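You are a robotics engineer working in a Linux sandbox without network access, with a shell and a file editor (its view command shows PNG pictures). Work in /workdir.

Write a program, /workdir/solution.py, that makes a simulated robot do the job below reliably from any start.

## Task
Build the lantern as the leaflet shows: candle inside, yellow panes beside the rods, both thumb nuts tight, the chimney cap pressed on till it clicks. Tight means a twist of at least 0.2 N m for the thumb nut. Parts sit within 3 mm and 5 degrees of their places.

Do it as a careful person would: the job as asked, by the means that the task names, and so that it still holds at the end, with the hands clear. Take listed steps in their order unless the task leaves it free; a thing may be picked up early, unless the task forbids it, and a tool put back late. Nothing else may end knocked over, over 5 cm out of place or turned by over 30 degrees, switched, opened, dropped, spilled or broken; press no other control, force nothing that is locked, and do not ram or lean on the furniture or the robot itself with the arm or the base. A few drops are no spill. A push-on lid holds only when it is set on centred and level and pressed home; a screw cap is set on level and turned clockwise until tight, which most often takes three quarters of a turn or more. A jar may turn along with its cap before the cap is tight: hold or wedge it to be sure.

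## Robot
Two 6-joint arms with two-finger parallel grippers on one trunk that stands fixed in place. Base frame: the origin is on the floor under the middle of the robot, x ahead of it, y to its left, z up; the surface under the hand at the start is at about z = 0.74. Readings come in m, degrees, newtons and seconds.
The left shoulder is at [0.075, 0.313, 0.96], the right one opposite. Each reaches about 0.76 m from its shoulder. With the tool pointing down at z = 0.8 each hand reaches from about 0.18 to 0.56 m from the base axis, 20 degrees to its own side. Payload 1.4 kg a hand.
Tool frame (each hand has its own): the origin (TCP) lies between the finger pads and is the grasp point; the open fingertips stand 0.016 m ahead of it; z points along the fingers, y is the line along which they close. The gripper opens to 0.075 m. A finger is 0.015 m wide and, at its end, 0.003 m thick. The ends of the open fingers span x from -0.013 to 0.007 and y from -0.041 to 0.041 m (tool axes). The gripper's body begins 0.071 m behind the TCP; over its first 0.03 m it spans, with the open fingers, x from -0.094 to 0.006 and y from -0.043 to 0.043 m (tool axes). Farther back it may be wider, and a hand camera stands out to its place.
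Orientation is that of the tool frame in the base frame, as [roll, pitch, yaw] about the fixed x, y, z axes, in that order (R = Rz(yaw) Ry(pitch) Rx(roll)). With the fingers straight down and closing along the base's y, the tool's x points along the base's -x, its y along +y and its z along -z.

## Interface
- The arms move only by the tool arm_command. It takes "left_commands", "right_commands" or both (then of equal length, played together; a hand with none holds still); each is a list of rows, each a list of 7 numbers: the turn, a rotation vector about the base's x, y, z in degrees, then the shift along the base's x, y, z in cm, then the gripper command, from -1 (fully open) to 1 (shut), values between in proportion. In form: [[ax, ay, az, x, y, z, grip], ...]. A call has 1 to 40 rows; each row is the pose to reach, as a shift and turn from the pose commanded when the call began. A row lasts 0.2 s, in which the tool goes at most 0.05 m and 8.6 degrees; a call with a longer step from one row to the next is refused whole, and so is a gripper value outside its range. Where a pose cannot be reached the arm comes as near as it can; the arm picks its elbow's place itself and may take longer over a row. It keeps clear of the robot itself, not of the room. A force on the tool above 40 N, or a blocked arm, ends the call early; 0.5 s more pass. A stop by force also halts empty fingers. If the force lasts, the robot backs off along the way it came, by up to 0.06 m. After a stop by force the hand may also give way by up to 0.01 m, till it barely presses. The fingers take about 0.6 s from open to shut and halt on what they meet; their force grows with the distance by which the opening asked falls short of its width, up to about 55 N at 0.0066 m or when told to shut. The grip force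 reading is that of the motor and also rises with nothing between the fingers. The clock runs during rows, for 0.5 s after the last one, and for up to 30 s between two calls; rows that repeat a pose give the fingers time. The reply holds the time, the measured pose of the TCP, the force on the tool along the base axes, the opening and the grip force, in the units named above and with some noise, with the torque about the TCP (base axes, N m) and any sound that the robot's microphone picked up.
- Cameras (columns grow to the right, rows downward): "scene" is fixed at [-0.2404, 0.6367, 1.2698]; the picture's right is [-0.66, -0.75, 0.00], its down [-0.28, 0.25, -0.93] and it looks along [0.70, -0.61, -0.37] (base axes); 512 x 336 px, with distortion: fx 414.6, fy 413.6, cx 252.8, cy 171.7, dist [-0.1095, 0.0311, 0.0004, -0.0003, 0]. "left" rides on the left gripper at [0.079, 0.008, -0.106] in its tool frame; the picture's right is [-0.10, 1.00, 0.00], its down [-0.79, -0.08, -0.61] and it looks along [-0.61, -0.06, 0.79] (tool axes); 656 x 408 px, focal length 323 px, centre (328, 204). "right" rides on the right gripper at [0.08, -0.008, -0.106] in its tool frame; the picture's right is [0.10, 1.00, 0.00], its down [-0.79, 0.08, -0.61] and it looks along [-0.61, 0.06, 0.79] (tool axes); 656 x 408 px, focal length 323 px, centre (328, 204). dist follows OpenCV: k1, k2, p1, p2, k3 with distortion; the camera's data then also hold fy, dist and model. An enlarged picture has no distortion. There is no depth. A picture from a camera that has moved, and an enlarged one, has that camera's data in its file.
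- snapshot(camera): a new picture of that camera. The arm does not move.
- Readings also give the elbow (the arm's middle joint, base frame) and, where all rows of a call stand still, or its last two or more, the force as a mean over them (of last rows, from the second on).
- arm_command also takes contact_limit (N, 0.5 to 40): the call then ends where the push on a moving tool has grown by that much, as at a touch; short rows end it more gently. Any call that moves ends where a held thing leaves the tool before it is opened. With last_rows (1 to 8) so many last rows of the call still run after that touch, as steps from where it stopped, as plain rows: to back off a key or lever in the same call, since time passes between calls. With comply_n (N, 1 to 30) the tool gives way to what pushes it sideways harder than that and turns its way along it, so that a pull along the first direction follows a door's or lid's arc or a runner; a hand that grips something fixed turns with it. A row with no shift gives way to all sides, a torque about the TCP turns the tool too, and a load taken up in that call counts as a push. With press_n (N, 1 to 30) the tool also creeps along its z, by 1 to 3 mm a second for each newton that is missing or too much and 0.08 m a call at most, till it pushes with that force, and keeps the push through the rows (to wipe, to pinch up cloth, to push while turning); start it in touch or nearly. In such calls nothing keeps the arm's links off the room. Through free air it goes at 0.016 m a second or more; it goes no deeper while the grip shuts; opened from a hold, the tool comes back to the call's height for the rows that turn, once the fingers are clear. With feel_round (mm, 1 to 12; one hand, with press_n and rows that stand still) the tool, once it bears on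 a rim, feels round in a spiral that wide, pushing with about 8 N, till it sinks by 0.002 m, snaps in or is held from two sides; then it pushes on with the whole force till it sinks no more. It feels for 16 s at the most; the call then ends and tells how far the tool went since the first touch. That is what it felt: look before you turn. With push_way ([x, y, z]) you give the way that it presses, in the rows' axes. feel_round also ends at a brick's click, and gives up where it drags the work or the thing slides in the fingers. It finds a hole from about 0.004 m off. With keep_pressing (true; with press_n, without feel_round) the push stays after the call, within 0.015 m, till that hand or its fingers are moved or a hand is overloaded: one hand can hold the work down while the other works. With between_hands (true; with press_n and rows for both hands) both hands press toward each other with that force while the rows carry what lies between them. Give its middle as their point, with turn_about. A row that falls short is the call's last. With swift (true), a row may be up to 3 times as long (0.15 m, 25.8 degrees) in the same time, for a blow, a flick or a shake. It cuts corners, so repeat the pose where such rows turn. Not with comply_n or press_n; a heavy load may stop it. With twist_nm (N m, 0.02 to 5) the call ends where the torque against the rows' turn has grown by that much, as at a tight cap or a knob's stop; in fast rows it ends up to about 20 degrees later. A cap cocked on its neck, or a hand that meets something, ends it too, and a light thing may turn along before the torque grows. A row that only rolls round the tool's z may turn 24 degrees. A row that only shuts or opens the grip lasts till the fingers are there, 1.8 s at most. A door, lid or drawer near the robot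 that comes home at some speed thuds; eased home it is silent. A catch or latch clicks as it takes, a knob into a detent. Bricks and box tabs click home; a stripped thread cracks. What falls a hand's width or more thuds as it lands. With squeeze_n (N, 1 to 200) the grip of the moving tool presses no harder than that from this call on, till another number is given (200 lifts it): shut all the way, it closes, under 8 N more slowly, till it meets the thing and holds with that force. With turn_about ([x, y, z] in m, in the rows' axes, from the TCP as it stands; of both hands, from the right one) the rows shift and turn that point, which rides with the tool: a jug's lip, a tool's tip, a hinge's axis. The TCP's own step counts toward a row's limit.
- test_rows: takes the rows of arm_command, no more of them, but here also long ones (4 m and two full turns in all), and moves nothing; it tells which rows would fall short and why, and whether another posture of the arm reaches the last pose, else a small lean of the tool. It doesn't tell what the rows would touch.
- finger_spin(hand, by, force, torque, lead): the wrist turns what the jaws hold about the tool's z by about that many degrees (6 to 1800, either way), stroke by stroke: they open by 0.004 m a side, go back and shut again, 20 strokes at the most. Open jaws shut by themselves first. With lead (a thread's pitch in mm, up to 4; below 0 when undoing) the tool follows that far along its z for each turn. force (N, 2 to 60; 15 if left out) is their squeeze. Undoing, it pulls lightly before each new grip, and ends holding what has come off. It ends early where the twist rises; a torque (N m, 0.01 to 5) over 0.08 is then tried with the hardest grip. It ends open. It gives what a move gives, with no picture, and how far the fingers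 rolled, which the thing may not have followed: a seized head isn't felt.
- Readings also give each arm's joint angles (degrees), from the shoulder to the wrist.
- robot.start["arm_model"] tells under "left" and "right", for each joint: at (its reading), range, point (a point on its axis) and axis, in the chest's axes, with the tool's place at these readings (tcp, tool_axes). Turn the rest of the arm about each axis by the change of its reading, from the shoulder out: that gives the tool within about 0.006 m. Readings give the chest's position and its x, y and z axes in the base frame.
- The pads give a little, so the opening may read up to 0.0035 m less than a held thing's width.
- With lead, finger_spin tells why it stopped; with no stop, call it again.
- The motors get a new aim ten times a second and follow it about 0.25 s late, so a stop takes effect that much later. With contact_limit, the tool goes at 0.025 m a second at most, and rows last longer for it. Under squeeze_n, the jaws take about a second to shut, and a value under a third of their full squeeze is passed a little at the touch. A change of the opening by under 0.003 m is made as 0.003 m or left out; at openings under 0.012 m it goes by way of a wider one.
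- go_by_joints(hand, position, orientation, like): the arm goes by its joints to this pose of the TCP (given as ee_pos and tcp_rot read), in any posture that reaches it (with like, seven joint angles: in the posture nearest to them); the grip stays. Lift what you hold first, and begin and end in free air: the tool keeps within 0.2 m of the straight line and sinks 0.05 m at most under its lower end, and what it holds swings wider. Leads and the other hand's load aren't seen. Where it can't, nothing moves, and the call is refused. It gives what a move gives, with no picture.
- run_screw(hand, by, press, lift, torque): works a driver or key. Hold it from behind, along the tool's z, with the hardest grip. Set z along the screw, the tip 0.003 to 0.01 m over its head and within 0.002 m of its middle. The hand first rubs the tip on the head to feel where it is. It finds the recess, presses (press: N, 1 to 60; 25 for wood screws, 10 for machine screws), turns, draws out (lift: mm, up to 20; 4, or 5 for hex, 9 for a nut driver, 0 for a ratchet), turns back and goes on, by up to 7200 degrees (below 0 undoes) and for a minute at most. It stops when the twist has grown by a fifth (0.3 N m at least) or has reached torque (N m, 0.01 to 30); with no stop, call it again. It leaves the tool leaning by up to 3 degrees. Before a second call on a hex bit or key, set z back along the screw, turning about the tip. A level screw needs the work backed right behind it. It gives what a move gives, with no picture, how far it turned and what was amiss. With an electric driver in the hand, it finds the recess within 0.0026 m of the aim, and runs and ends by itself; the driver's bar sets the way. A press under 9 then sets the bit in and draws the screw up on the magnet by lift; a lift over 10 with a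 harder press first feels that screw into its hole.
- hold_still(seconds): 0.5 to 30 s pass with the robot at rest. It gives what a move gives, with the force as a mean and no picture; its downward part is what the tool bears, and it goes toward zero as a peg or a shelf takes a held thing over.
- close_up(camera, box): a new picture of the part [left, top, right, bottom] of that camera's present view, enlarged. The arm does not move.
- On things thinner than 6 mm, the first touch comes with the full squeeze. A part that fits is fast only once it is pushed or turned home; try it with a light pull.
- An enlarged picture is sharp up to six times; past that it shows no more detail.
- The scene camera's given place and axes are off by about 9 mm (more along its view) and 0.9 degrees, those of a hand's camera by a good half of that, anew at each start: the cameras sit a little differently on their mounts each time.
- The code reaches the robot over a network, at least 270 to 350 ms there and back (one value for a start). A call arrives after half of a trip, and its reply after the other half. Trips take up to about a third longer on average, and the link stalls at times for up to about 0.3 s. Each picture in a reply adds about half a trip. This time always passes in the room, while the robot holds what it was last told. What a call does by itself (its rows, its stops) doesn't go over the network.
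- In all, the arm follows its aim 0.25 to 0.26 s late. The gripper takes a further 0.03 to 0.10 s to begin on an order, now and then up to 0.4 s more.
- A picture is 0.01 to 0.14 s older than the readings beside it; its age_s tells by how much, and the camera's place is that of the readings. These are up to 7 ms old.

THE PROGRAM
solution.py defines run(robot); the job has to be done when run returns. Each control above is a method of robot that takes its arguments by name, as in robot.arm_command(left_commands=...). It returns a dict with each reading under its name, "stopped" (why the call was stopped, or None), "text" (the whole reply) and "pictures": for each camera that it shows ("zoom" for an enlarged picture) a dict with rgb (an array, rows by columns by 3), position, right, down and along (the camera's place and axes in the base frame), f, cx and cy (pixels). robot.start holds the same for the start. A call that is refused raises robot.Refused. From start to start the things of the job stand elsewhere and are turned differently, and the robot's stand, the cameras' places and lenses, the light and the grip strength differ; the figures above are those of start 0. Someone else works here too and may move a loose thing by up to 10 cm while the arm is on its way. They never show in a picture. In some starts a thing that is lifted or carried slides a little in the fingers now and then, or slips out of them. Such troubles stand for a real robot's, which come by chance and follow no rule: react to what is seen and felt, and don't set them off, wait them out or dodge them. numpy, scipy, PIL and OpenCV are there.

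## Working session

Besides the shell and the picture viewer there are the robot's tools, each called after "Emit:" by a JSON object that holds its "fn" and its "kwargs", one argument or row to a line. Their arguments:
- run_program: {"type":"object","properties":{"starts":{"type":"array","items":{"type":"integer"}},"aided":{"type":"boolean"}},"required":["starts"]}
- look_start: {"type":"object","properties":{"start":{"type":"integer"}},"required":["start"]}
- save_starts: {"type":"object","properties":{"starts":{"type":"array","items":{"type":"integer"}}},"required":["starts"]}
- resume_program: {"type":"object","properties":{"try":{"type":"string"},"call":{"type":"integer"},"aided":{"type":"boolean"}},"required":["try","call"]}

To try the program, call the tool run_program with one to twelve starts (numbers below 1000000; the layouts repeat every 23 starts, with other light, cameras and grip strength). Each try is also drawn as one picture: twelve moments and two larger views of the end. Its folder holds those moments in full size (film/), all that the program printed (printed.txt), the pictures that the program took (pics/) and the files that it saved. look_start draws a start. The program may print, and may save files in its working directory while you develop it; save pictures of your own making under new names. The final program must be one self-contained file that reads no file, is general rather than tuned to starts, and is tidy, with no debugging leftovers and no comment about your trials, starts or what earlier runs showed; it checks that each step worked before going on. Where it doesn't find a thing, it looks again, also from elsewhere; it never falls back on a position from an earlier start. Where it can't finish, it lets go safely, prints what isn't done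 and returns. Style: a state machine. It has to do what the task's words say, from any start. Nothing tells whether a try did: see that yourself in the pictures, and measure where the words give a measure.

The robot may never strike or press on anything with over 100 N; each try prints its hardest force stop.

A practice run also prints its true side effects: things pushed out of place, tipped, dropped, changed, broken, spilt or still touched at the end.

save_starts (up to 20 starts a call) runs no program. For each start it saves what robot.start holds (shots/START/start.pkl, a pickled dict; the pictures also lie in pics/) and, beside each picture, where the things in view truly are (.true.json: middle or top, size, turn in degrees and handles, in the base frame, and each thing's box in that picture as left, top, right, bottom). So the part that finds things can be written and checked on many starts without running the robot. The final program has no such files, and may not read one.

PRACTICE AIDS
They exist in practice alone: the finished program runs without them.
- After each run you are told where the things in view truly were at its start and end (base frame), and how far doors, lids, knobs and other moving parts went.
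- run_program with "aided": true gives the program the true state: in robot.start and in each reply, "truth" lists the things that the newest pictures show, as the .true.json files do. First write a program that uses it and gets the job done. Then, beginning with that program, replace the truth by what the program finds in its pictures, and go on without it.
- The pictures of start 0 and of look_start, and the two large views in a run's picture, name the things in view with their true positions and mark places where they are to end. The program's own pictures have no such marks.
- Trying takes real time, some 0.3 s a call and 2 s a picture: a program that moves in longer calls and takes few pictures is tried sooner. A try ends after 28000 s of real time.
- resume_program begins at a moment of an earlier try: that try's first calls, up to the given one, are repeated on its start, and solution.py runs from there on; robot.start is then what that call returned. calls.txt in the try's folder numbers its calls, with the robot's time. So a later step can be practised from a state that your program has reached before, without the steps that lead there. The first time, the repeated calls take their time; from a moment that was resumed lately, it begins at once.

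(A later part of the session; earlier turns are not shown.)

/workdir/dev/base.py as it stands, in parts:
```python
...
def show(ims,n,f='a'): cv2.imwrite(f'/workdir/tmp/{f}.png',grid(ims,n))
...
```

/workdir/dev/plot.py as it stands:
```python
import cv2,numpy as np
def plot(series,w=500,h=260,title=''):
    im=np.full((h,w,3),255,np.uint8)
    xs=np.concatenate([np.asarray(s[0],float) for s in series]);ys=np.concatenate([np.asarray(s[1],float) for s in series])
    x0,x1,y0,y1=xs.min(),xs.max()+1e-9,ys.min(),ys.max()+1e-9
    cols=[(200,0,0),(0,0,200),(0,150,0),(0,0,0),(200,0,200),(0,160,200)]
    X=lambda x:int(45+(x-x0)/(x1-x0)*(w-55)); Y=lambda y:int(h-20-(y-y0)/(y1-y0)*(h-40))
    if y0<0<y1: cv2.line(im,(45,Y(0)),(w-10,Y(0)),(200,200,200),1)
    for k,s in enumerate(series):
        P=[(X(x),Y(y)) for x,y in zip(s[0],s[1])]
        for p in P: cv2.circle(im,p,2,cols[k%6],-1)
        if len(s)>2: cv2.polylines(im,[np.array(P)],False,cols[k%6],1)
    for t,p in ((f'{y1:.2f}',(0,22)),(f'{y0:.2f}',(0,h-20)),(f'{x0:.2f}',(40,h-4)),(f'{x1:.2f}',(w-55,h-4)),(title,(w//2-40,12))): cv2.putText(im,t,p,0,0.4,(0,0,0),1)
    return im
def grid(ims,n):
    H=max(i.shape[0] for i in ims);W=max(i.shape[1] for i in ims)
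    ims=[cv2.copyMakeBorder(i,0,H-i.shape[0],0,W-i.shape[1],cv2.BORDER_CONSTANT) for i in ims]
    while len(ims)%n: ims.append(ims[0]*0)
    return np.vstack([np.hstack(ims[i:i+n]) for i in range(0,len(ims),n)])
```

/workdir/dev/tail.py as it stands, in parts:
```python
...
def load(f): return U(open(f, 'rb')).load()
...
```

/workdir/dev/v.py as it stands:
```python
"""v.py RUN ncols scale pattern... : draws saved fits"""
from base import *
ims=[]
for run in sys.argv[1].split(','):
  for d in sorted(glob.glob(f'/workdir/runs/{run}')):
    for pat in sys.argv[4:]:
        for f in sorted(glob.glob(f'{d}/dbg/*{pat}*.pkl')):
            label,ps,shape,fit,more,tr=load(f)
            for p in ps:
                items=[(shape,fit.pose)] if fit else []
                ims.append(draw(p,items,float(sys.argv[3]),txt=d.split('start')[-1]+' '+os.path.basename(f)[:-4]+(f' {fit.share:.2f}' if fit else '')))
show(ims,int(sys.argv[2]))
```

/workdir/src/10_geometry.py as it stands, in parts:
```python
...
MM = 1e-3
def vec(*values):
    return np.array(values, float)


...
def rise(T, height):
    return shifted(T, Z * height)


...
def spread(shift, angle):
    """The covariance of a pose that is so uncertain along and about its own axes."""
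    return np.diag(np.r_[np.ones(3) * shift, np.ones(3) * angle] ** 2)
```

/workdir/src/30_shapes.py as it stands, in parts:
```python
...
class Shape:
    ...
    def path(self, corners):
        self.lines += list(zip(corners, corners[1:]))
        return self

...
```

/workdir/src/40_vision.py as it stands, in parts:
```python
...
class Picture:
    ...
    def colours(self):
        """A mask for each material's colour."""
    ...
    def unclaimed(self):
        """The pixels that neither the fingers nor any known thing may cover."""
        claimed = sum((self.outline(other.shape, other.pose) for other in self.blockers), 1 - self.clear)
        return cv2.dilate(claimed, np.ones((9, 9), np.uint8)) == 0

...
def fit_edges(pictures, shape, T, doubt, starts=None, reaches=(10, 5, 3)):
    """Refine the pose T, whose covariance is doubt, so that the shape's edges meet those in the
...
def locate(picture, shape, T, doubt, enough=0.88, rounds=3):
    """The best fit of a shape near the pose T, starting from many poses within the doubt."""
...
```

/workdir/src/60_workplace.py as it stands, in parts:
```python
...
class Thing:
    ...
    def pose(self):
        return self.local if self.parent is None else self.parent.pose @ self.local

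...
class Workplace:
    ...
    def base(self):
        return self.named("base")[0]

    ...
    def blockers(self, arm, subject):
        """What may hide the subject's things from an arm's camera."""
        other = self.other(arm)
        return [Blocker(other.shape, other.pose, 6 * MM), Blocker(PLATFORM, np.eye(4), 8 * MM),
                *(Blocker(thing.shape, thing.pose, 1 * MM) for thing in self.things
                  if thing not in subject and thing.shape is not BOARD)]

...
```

```bash
cd /workdir && cat dev/tail.py | head -80; cat > dev/c1.py <<'E'
from base import *
label,ps,shape,fit,more,tr=load('/workdir/runs/030_start3/dbg/028_large_roof.pkl')
p=ps[0]
job=load('/workdir/runs/030_start3/ck/88.pkl')
p.blockers=job.blockers(job.right,())
w=p.unclaimed()
im=p.rgb[:,:,::-1].copy()
a=im.copy(); a[p.colours['white']]=(255,0,255); a[~w]//=3
b=im.copy(); b[p.colours['grey']]=(255,0,255)
show([cv2.resize(x[::-1,::-1],None,fx=1.3,fy=1.3) for x in (im,a,b)],2)
E
cd dev && python3 c1.py
```

```text
# ---------------------------------------------------------------- development only
import pickle, os, json, time, sys, io
np.set_printoptions(precision=4, suppress=True, linewidth=200)
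CONFIG = json.load(open('/workdir/dev/config.json'))
DEV = {}

class Wrap:
    def __init__(s, r):
        s.r, s.start, s.calls, s.Refused, s.truth, s.last = r, r.start, 0, r.Refused, r.start.get('truth'), r.start
        s.t = r.start.get('t', 0)
    def __getattr__(s, name):
        if name.startswith('__'): raise AttributeError(name)
        def call(**kw):
            s.calls += 1
            rep = getattr(s.r, name)(**kw)
            if 't' in rep: s.t = rep['t']; s.last = rep
            if rep.get('truth'): s.truth = rep['truth']
            with open('replies.txt', 'a') as f:
                f.write(f"#{s.calls} {name} " + str({k: (len(v) if k.endswith('commands') else v) for k, v in kw.items()}) + ' ' + ' | '.join(
                    l for l in rep['text'].split('\n') if not any(w in l for w in ('elbow', 'chest', 'allow a turn'))) [:900] + '\n')
            return rep
        return call

class Quiet(tuple):
    def __str__(s): return ""

def fmt(v):
    if isinstance(v, np.ndarray) and v.shape == (4, 4): return f"[{(origin(v)*1e3).round(1)} yaw {yaw_of(v):.1f} lean {lean_of(v):.1f}]"
    if isinstance(v, np.ndarray) and v.shape == (6,): return str((v * [1e3, 1e3, 1e3, 1, 1, 1]).round(2))
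    if isinstance(v, float): return f"{v:.4g}"
    return str(v)

def say(*a):
    r = DEV['robot']
    with open('trace.txt', 'a') as f: f.write(f"{r.calls} t{r.t:.0f} " + ' '.join(fmt(v) for v in a) + '\n')

class P(pickle.Pickler):
    def persistent_id(s, o):
        if isinstance(o, Wrap): return 'robot'
        if isinstance(o, Kind): return 'kind:' + o.name
        if isinstance(o, (Shape, type)) or (callable(o) and getattr(o, '__module__', None) == __name__ and not hasattr(o, '__self__')):
            for k, v in globals().items():
                if v is o: return 'g:' + k
        return None
class U(pickle.Unpickler):
    def persistent_load(s, k):
        return DEV.get('robot') if k == 'robot' else KINDS[k[5:]] if k.startswith('kind:') else globals()[k[2:]]
def dump(o, f):
    with open(f, 'wb') as h: P(h).dump(o)
def load(f): return U(open(f, 'rb')).load()
Picture.__getstate__ = lambda s: dict(data=dict(rgb=cv2.imencode('.png', s.rgb)[1], f=s.f, cx=s.centre[0] + .5, cy=s.centre[1] + .5), place=s.place, slack=s.slack,
                                      blockers=s.blockers, clear=cv2.imencode('.png', s.clear)[1], tag=getattr(s, 'tag', None))
def _set(s, d):
    d['data']['rgb'] = cv2.imdecode(d['data']['rgb'], 1); s.__init__(d['data'], d['place'], d['slack'])
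    s.blockers, s.clear, s.tag = d['blockers'], cv2.imdecode(d['clear'], 0), d['tag']
Picture.__setstate__ = _set
Shape.__getstate__ = lambda s: {k: getattr(s, k) for k in ('lines', 'circles', 'cones', 'solids', 'smooth')}
Shape.smooth = False

def note(label, pictures, shape, fit, *more):
    if 'robot' not in DEV: return
    n = DEV['robot'].calls
    say(label, *((f"share {fit.share:.2f} n {fit.count}", fit.pose) if fit else ('none',)), *more)
    os.makedirs('dbg', exist_ok=True)
    dump((label, pictures, shape, fit, more, DEV['robot'].truth), f"dbg/{n:03d}_{label.replace(' ', '_')}.pkl")

def checkpoint(job, name):
    os.makedirs('ck', exist_ok=True)
    dump(job, f"ck/{DEV['robot'].calls}.pkl"); say('=====', name)

def truth(name): return [t for t in DEV['robot'].truth or [] if name in t['name']]
```

View /workdir/tmp/a.png

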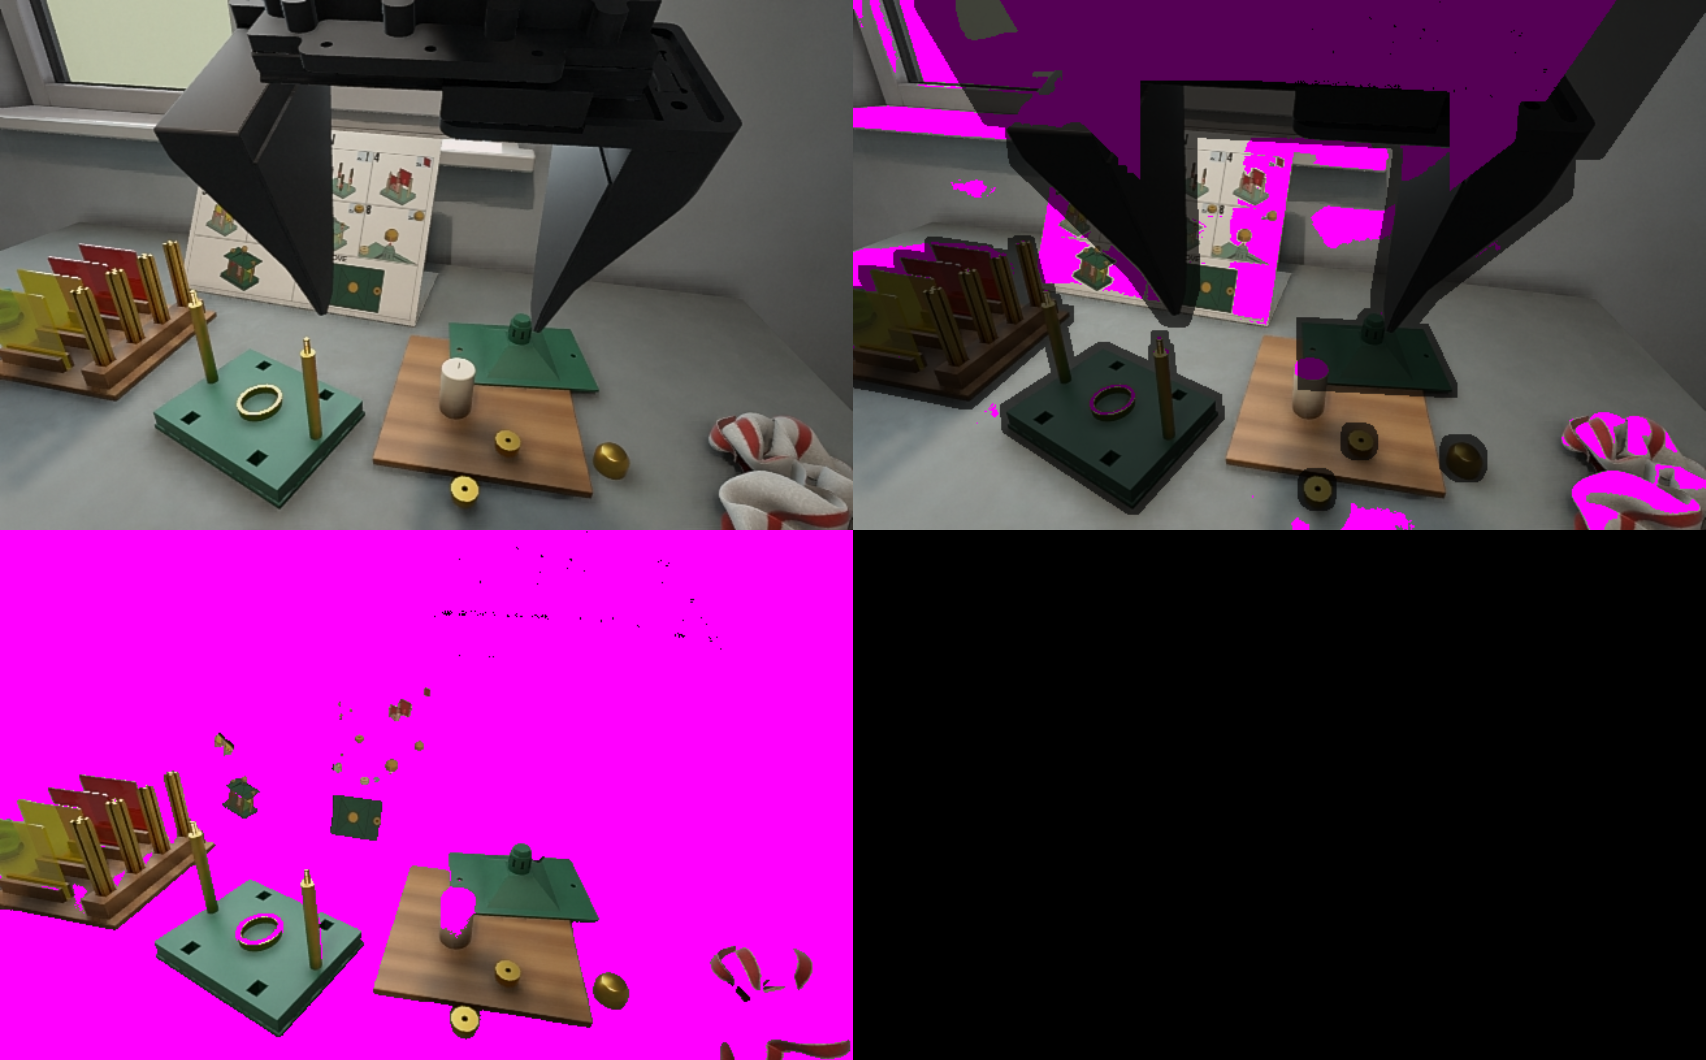

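```bash
cd /workdir && awk '$1>=285 && $1<=420' runs/030_start12/trace.txt | grep -v 'anchor' | cut -c1-230
```

```text
287 t699 observe red pane share 0.92 n 316 [[235.  -29.2 884.1] yaw -75.5 lean 0.6] [-2.05  0.05  1.94 -0.09  0.27  0.1 ] vs truth [0.4 0.1 0.6] tilt 0 
288 t704 poised [ 0.3683 -0.1448  0.2504]
289 t706 lowered [ 0.3207  0.0446 95.6954] [-0.05, 0.03, 0.03, -0.06, 0.15, 0.01]
291 t706 observe red pane share 0.93 n 297 [[235.2 -32.7 860.1] yaw -76.3 lean 0.4] [ 0.2  -0.58  0.42  0.1  -0.31 -0.29] vs truth [ 0.  -0.6  0.6] tilt 0 
292 t712 lowered [-0.0273  0.2057  0.266 ] [-0.05, -0.26, -0.89, 1.34, 0.1, -0.09]
294 t712 observe red pane share 0.86 n 17 [[236.  -34.8 761.4] yaw -76.3 lean 3.7] [ 2.5  -0.22 -2.92  0.22 -3.82 -0.13] vs truth [ 0.   0.4 -2.2] tilt 0 
294 t712 ===== leave 
299 t720 observe red pane share 0.82 n 108 [[235.5 -32.  763.1] yaw -76.2 lean 0.1] [-0.   -0.   -0.92  0.03  0.11 -0.16] vs truth [ 0.5 -0.2 -0.4] tilt 0 
299 t720 ===== choose 
299 t720 ===== fetch yellow pane
302 t734 refresh rack share 0.81 n 502 [[453.9 257.5 739.4] yaw -4.0 lean 0.4] [-0.16 -1.7   0.47 -0.33 -0.46 -0.33]
303 t739 at grasp [-0.33 -0.26  0.32  0.17  0.06  0.25]
305 t742 shut 0.0027 [ 0.06 -0.01 -0.37 -0.02  0.04 -0.03]
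306 t744 ===== insert 
310 t754 observe yellow pane share 0.89 n 279 [[298.6 -68.  881.9] yaw 14.2 lean 2.1] [ 0.51 -0.77 -4.97 -0.07 -1.77 -0.09] vs truth [-0.2 -0.2  0.3] tilt 2 
311 t764 poised [ 1.0839  0.9186 -1.2564]
312 t767 poised [-1.2235 -0.8824  0.6892]
313 t770 poised [ 0.4218 -0.5966  0.2949]
314 t772 lowered [ 0.7104 -0.3349 96.2104] [-0.02, 0.11, -0.23, 0.05, 0.12, -0.09]
316 t772 observe yellow pane share 0.88 n 289 [[295.6 -69.2 859.5] yaw 13.7 lean 0.3] [-1.16 -0.18 -0.08 -0.13 -0.17 -0.1 ] vs truth [ 0.4 -0.2  1. ] tilt 0 
317 t779 lowered [-0.413  -0.5919  0.1239] [-0.19, -0.2, -0.88, 1.09, 0.19, -0.1]
319 t779 observe yellow pane share 0.92 n 88 [[289.5 -70.4 765.2] yaw 13.7 lean 0.9] [-6.1   0.53  0.98 -0.16  1.    0.19] vs truth [-5.7 -1.1  1.6] tilt 0 
321 t790 poised [-0.3283  0.3727 -0.8652]
322 t792 lowered [  2.1757  -2.6295 106.9798] [-0.12, -0.84, -1.09, 0.65, 0.34, 0.1]
324 t792 observe yellow pane share 0.95 n 296 [[305.4 -69.7 868.8] yaw 14.1 lean 1.7] [ 6.88 -0.28 -1.22  0.23 -0.83  0.05] vs truth [-0.1 -0.3  0.3] tilt 2 
326 t810 poised [ 0.0839  0.0843 -0.6806]
327 t812 lowered [-0.3644 -0.6901 99.041 ] [-0.06, -0.34, -0.14, 0.17, -0.03, 0.06]
329 t812 observe yellow pane share 0.88 n 295 [[296.  -69.1 863. ] yaw 13.8 lean 0.4] [-0.11 -0.27  0.35 -0.12 -0.07 -0.06] vs truth [-0.2 -0.9  0.5] tilt 0 
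330 t818 lowered [ 0.0773 -0.9726 -0.2764] [-0.05, -0.54, -1.15, 1.53, 0.02, -0.02]
332 t818 observe yellow pane share 0.92 n 91 [[289.3 -70.7 765. ] yaw 13.8 lean 1.1] [-6.5   0.58  0.99 -0.15  1.04  0.11] vs truth [-5.6 -1.1  1.5] tilt 0 
334 t829 poised [-0.1432 -0.6469  0.5251]
335 t831 lowered [  1.9489  -2.5935 106.518 ] [0.03, -1.0, -0.72, 0.32, 0.03, -0.22]
337 t831 observe yellow pane share 0.91 n 298 [[304.7 -69.8 868.9] yaw 13.8 lean 1.8] [ 6.69 -0.26 -1.18  0.35 -1.05  0.01] vs truth [ 0.3 -0.3  0.4] tilt 2 
339 t848 poised [ 0.1756  0.4071 -1.1497]
340 t850 lowered [ 0.68    0.3234 98.5229] [-0.02, -0.04, -0.51, 0.49, 0.22, 0.13]
342 t850 observe yellow pane share 0.86 n 291 [[296.4 -68.4 862.3] yaw 13.9 lean 0.3] [-0.26 -0.28  0.19 -0.23 -0.02 -0.13] vs truth [ 0.4 -0.2  0.8] tilt 0 
343 t857 lowered [ 0.2941 -0.6095 -0.4542] [-0.03, -1.02, -1.24, 1.95, 0.09, -0.09]
343 t857 TROUBLE insert the yellow pane does not go home
343 t857 ===== recover 
344 t863 ===== find 
344 t863 ===== insert 
347 t865 observe yellow pane share 0.93 n 289 [[296.9 -68.5 883.3] yaw 14.0 lean 0.9] [ 0.46  0.15 -3.81 -0.05 -0.62  0.03] vs truth [ 0.2 -0.4 -0.2] tilt 1 
348 t874 poised [ 0.2455 -0.1457  0.3242]
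349 t876 lowered [ 0.7523  0.4729 98.6548] [0.08, 0.22, -0.96, 0.83, 0.09, 0.15]
351 t876 observe yellow pane share 0.86 n 290 [[296.8 -68.  862.2] yaw 14.2 lean 0.2] [ 0.19  0.09  0.09 -0.02  0.29  0.04] vs truth [0.2 0.  0.7] tilt 0 
352 t883 lowered [-0.1929 -1.2121  0.1835] [0.01, -0.33, -0.66, 0.79, -0.17, -0.11]
354 t883 observe yellow pane share 0.86 n 106 [[289.8 -70.3 765.1] yaw 14.0 lean 0.7] [-6.23  0.68  1.13  0.06  0.6   0.16] vs truth [-6.3 -1.9  0.6] tilt 0 
356 t895 poised [0.2975 0.8514 0.4839]
357 t898 poised [-0.0029 -0.259   1.8579]
358 t900 lowered [  1.4223  -2.9075 106.383 ] [-0.13, -1.35, -0.11, -0.05, 0.2, 0.13]
360 t900 observe yellow pane share 0.95 n 301 [[304.3 -70.5 869. ] yaw 13.8 lean 1.9] [ 6.61 -0.65 -1.22  0.17 -0.78 -0.12] vs truth [-0.1 -0.6 -0.6] tilt 2 
362 t914 poised [ 0.6899  0.6857 -0.7307]
363 t917 poised [-1.5693  0.0111 -2.0244]
364 t920 poised [ 0.9429 -0.315   1.5508]
365 t922 lowered [ 0.9999 -0.3812 98.826 ] [0.01, 0.04, -0.71, 0.5, 0.14, 0.09]
367 t922 observe yellow pane share 0.85 n 293 [[296.4 -68.6 862.5] yaw 13.9 lean 0.3] [-0.5  -0.09  0.3  -0.18 -0.01 -0.13] vs truth [ 0.4 -0.5  1. ] tilt 0 
368 t929 lowered [-1.2429 -1.8934  0.0328] [-0.21, -0.55, -1.2, 1.55, -0.06, -0.09]
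370 t929 observe yellow pane share 0.87 n 98 [[289.7 -70.3 763.3] yaw 14.1 lean 0.7] [-5.63  0.81 -0.76  0.2   0.65  0.33] vs truth [-5.5 -1.2 -0.2] tilt 0 
372 t940 poised [ 0.2101 -0.6242  2.2647]
373 t942 lowered [  2.8479  -2.7561 104.7088] [0.08, -0.66, -0.86, 0.29, 0.1, -0.03]
375 t942 observe yellow pane share 0.94 n 302 [[304.8 -70.5 869. ] yaw 13.9 lean 1.7] [ 6.08 -0.69  0.56 -0.06 -0.76 -0.22] vs truth [ 0.6 -0.8 -0.5] tilt 2 
377 t956 poised [ 0.4337  0.4181 -1.0171]
378 t958 lowered [-0.6573 -0.3453 95.5973] [-0.02, -0.03, 0.13, -0.12, -0.14, -0.08]
380 t958 observe yellow pane share 0.87 n 289 [[296.3 -68.4 859.5] yaw 13.8 lean 0.1] [ 0.86  0.08  0.37 -0.14 -0.18 -0.07] vs truth [ 0.4 -0.4  1. ] tilt 0 
381 t965 lowered [-0.6466 -0.917  -0.736 ] [-0.12, -0.99, -1.22, 1.95, 0.03, 0.03]
381 t965 TROUBLE insert the yellow pane does not go home
381 t965 ===== recover 
382 t971 ===== find 
382 t971 ===== insert 
385 t972 observe yellow pane share 0.91 n 291 [[296.3 -69.7 884.2] yaw 14.1 lean 0.6] [-0.61 -0.09 -0.35 -0.05  0.06  0.08] vs truth [ 0.2 -0.3 -0.3] tilt 0 
386 t978 poised [-0.6131 -0.6769 -0.202 ]
387 t981 poised [-0.1691 -0.5571 -0.9905]
388 t983 lowered [-0.4201 -0.0519 96.9991] [-0.1, -0.13, -0.02, 0.1, 0.09, 0.07]
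390 t983 observe yellow pane share 0.85 n 290 [[295.6 -68.2 860.8] yaw 13.8 lean 0.0] [ 0.04 -0.15  0.41 -0.01  0.07 -0.09] vs truth [-0.2 -0.5  0.3] tilt 0 
391 t989 lowered [-1.1663 -0.9265  0.2874] [-0.15, -0.28, -0.78, 1.03, -0.06, -0.06]
393 t989 observe yellow pane share 0.85 n 47 [[296.7 -66.2 759.6] yaw 12.5 lean 2.6] [ 1.86  2.54 -4.45 -2.31 -1.17 -1.27] vs truth [-0.6  3.4 -5. ] tilt 0 
393 t989 ===== leave 
398 t996 observe yellow pane share 0.80 n 138 [[298.2 -77.8 764.1] yaw 13.9 lean 5.3] [ 0.   -9.77  0.11 -5.32 -0.18 -0.12] vs truth [ 1.2 -4.4  0.4] tilt 0 
398 t996 TROUBLE leave the yellow pane did not stay in its place
398 t996 ===== recover 
398 t996 ===== find 
398 t996 ===== choose 
398 t996 ===== fetch yellow pane
400 t1002 refresh yellow pane share 0.76 n 84 [[297.7 -77.7 763.8] yaw 14.0 lean 5.3] [-0.5   0.31 -0.28  0.   -0.02  0.13]
401 t1007 at grasp [ 0.34  0.46  1.43 -0.17 -0.05  0.09]
403 t1010 shut 0.0027 [-0.04  6.01  0.29 -1.26  0.02  0.67]
404 t1012 ===== insert 
407 t1018 observe yellow pane share 0.94 n 128 [[295.1 -68.  797.6] yaw 13.4 lean 3.1] [-0.04  0.25  1.14  0.79  0.47 -0.28] vs truth [ 0.3 -0.6 -0. ] tilt 3 
408 t1032 lowered [-0.4688 -1.1489 -0.6947] [-0.05, -0.59, -0.03, 0.2, -0.14, -0.26]
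410 t1032 observe yellow pane share 1.00 n 28 [[295.1 -69.1 763.7] yaw 13.3 lean 0.8] [-0.57  0.37  0.65 -0.39  0.46 -0.12] vs truth [ 0.3 -0.6  0.2] tilt 1 
410 t1032 ===== leave 
415 t1042 observe yellow pane share 0.80 n 135 [[295.1 -68.5 763.9] yaw 13.7 lean 0.3] [-0.03 -0.2  -0.09  0.26  0.11 -0.1 ] vs truth [0.1 0.2 0.4] tilt 0 
415 t1042 ===== choose 
415 t1042 ===== fetch yellow pane
417 t1057 refresh rack share 0.95 n 519 [[454.3 256.4 739.2] yaw -3.9 lean 0.4] [ 0.51 -1.07 -0.14 -0.04  0.05  0.11]
418 t1062 at grasp [-0.41  0.27 -0.72  0.07  0.05 -0.19]
420 t1064 shut 0.0027 [-0.68  0.19 -0.57  0.12  0.07  0.1 ]
```

```bash
cd /workdir && python3 dev/v.py 030_start12 2 1.3 319_observe 393_observe 398_observe
```

```text
(no output)
```

View /workdir/tmp/a.png

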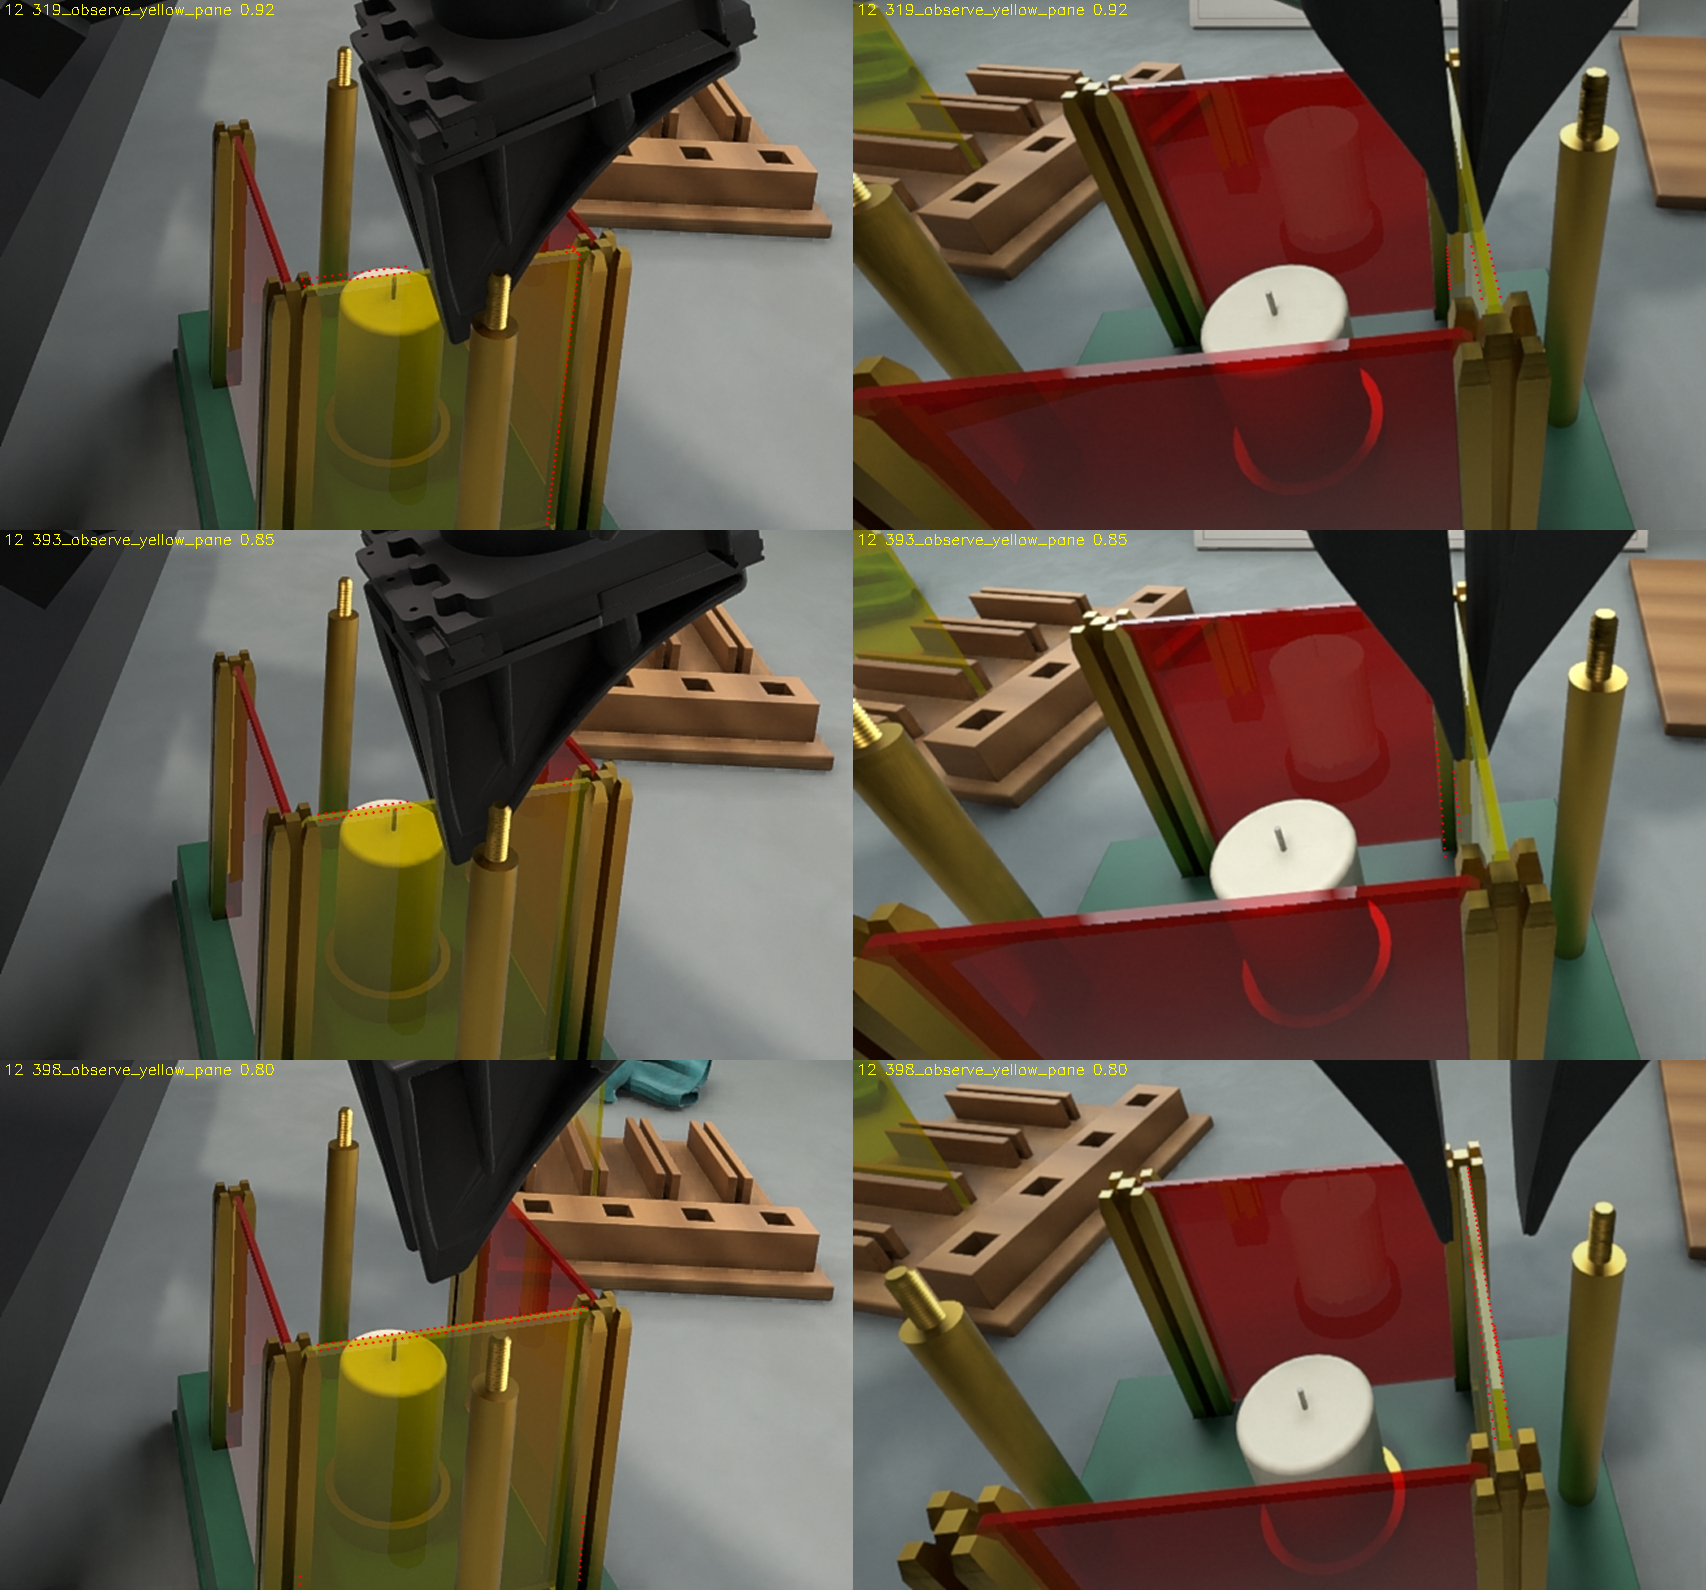

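```bash
cd /workdir && ls runs/*/dbg/*observe*pane* | awk -F/ '{print $2}' | uniq -c; cat > dev/c2.py <<'E'
from base import *
for f in sorted(glob.glob('/workdir/runs/0[23]*/dbg/*observe*pane*')):
    try: label,ps,shape,fit,more,tr=load(f)
    except Exception as e: print(f,e); continue
    if fit.pose[2,3]>0.81: continue
    run=f.split('/dbg')[0]; n=int(os.path.basename(f)[:3])
    ck=max(k for k in (int(os.path.basename(x)[:-4]) for x in glob.glob(run+'/ck/*')) if k<=n)
    try: job=load(f'{run}/ck/{ck}.pkl')
    except Exception as e: print(f,e); continue
    home=job.base.pose@job.place
    out=[]
    for dz in (-6,-4,-3,-2,-1,0,1,2,3,4,6,10):
        T=rise(home,dz*MM)
        ft=fit_edges(ps,shape,T,spread(vec(.5,.5,.1)*MM,.2),None,(3,3))
        out.append(f'{ft.share:.2f}')
    res=[]
    for dz in (0,3,-3,8):
      T=rise(home,dz*MM); fits=[]
      for sz in (2,8):
        doubt=spread(vec(.5,.5,sz)*MM,.2)
        starts=[locate(p,shape,T,doubt,0.8).pose for p in ps]
        fits.append(fit_edges(ps,shape,T,doubt,starts,(6,4,3)))
        if fits[-1].share>.8: break
      ft=max(fits,key=lambda f:f.share); res.append(f'{(ft.pose[2,3]-home[2,3])*1e3:5.1f}/{ft.share:.2f}')
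    print(f[14:].replace('dbg/','').replace('observe_','')[:24],ft.count,' '.join(out),'|',' '.join(res),more[1] if len(more)>1 else '')
E
cd dev && python3 c2.py
```

```text
      2 023_start2
     16 024_start2
     36 030_start12
023_start2/217_red_pane. 107 0.22 0.19 0.19 0.21 0.19 0.21 0.18 0.16 0.19 0.18 0.17 0.16 |  -6.8/0.24  -7.3/0.25  -5.8/0.24  -6.7/0.23 [ 0.011   0.0287  0.0048 15.5536  7.6826  0.5967]
024_start2/229_red_pane. 16 0.44 0.65 0.62 0.84 0.73 0.90 0.62 0.55 0.20 0.28 0.25 0.22 |  -0.1/0.97   0.1/0.92  -2.1/0.86  -0.1/0.96 vs truth [ 0.5  0.4 -0.7] tilt 0
024_start2/234_red_pane. 226 0.15 0.18 0.17 0.19 0.18 0.20 0.21 0.23 0.22 0.23 0.21 0.22 |  18.2/0.26  24.5/0.33  17.9/0.26  24.5/0.33 vs truth [0.2 0.7 0.4] tilt 0
024_start2/253_red_pane. 19 0.95 0.94 0.89 0.95 0.91 0.96 0.86 0.83 0.70 0.65 0.73 0.65 |  -0.7/0.89   2.4/0.87  -3.3/0.92  -1.6/0.94 vs truth [-0.7 -0.4 -4.7] tilt 0
024_start2/258_red_pane. 153 0.17 0.20 0.16 0.17 0.16 0.22 0.23 0.36 0.35 0.26 0.32 0.23 |   2.6/0.36   2.6/0.35   2.4/0.36   5.3/0.35 vs truth [-0.1  0.1  0.1] tilt 0
024_start2/276_yellow_pa 30 0.33 0.56 0.92 0.97 0.71 0.82 0.84 0.77 0.68 0.67 0.28 0.25 |  -0.4/0.90  -0.1/0.92  -2.1/0.97  -0.4/0.90 vs truth [ 0.2  0.3 -0.9] tilt 0
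024_start2/281_yellow_pa 118 0.25 0.23 0.19 0.21 0.20 0.21 0.22 0.21 0.22 0.19 0.22 0.19 |   2.9/0.24   2.9/0.24   2.9/0.23   7.1/0.25 vs truth [1.  0.4 0.1] tilt 0
024_start2/298_yellow_pa 35 0.09 0.65 0.99 1.00 0.85 0.98 0.71 0.76 0.47 0.52 0.43 0.48 |  -0.2/1.00   0.1/0.97  -2.0/1.00   0.4/0.89 vs truth [-0.8  0.4  0.4] tilt 0
024_start2/303_yellow_pa 143 0.45 0.56 0.80 0.80 0.71 0.79 0.69 0.68 0.51 0.51 0.54 0.47 |  -0.0/0.79  -0.0/0.79  -2.0/0.80  -0.0/0.79 vs truth [-0.   0.4  0.5] tilt 0
030_start12/271_red_pane 13 0.66 0.85 0.83 0.73 0.79 0.83 0.46 0.50 0.23 0.14 0.58 0.13 |  -0.5/0.89  -0.7/0.86  -2.8/0.83  -0.5/0.97 vs truth [ 0.7 -0.8  0.3] tilt 0
030_start12/276_red_pane 201 0.05 0.09 0.11 0.09 0.10 0.10 0.08 0.12 0.14 0.15 0.18 0.15 |  14.4/0.16  23.9/0.23  15.0/0.16  23.5/0.20 vs truth [ 0.4 -0.2  0.3] tilt 0
030_start12/294_red_pane 46 0.75 0.81 0.66 0.72 0.75 0.57 0.53 0.71 0.60 0.78 0.70 0.32 |  -1.6/0.76  -1.5/0.76  -1.6/0.75   1.6/0.77 vs truth [ 0.   0.4 -2.2] tilt 0
030_start12/299_red_pane 169 0.06 0.09 0.17 0.19 0.16 0.19 0.21 0.18 0.23 0.21 0.22 0.25 |  12.5/0.34  12.5/0.32   9.6/0.19  12.2/0.34 vs truth [ 0.5 -0.2 -0.4] tilt 0
030_start12/319_yellow_p 42 0.19 0.69 0.52 0.78 0.80 0.85 0.79 0.81 0.52 0.52 0.30 0.25 |  -0.4/0.87   1.6/0.81  -0.6/0.84   1.6/0.81 vs truth [-5.7 -1.1  1.6] tilt 0
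030_start12/332_yellow_p 42 0.15 0.66 0.54 0.77 0.80 0.85 0.82 0.81 0.50 0.57 0.29 0.25 |  -0.4/0.85   1.7/0.82  -0.5/0.83   2.0/0.81 vs truth [-5.6 -1.1  1.5] tilt 0
030_start12/354_yellow_p 47 0.19 0.65 0.54 0.75 0.77 0.82 0.75 0.74 0.52 0.47 0.38 0.22 |  -0.5/0.79  -0.5/0.77  -0.6/0.78  -0.5/0.79 vs truth [-6.3 -1.9  0.6] tilt 0
030_start12/370_yellow_p 46 0.20 0.63 0.81 0.80 0.76 0.88 0.77 0.80 0.53 0.50 0.36 0.23 |  -0.4/0.84  -0.4/0.82  -0.5/0.84  -0.4/0.82 vs truth [-5.5 -1.2 -0.2] tilt 0
030_start12/393_yellow_p 46 0.14 0.69 0.78 0.75 0.71 0.82 0.70 0.73 0.50 0.46 0.43 0.24 |  -1.6/0.80  -0.4/0.76  -1.6/0.80  -0.4/0.77 vs truth [-0.6  3.4 -5. ] tilt 0
030_start12/398_yellow_p 125 0.40 0.58 0.75 0.76 0.71 0.77 0.67 0.67 0.47 0.48 0.49 0.46 |  -0.5/0.74  -0.4/0.76  -2.2/0.75  -0.5/0.74 vs truth [ 1.2 -4.4  0.4] tilt 0
030_start12/407_yellow_p 74 0.15 0.16 0.17 0.15 0.27 0.37 0.30 0.27 0.26 0.26 0.24 0.23 |   0.1/0.37   0.0/0.38  -0.1/0.39   0.1/0.40 vs truth [ 0.3 -0.6 -0. ] tilt 3
030_start12/410_yellow_p 25 0.23 0.21 0.30 0.70 0.63 0.89 0.59 0.57 0.60 0.60 0.05 0.11 |  -0.1/1.00   0.4/0.82  -0.3/0.94   0.2/0.96 vs truth [ 0.3 -0.6  0.2] tilt 1
030_start12/415_yellow_p 112 0.21 0.24 0.22 0.24 0.30 0.31 0.28 0.29 0.28 0.36 0.31 0.33 | -17.1/0.58 -16.9/0.52 -17.2/0.57   6.5/0.31 vs truth [0.1 0.2 0.4] tilt 0
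030_start12/439_yellow_p 39 0.25 0.61 0.89 0.94 0.89 0.99 0.68 0.74 0.55 0.54 0.39 0.42 |  -0.2/0.99  -0.0/0.99  -2.0/0.95   0.3/0.96 vs truth [-0.1  0.3  0.4] tilt 0
030_start12/444_yellow_p 139 0.40 0.60 0.60 0.70 0.71 0.70 0.67 0.56 0.60 0.44 0.44 0.43 |  -0.1/0.82   0.1/0.82  -1.9/0.81   0.3/0.82 vs truth [ 0.9 -0.1  0.3] tilt 0
```

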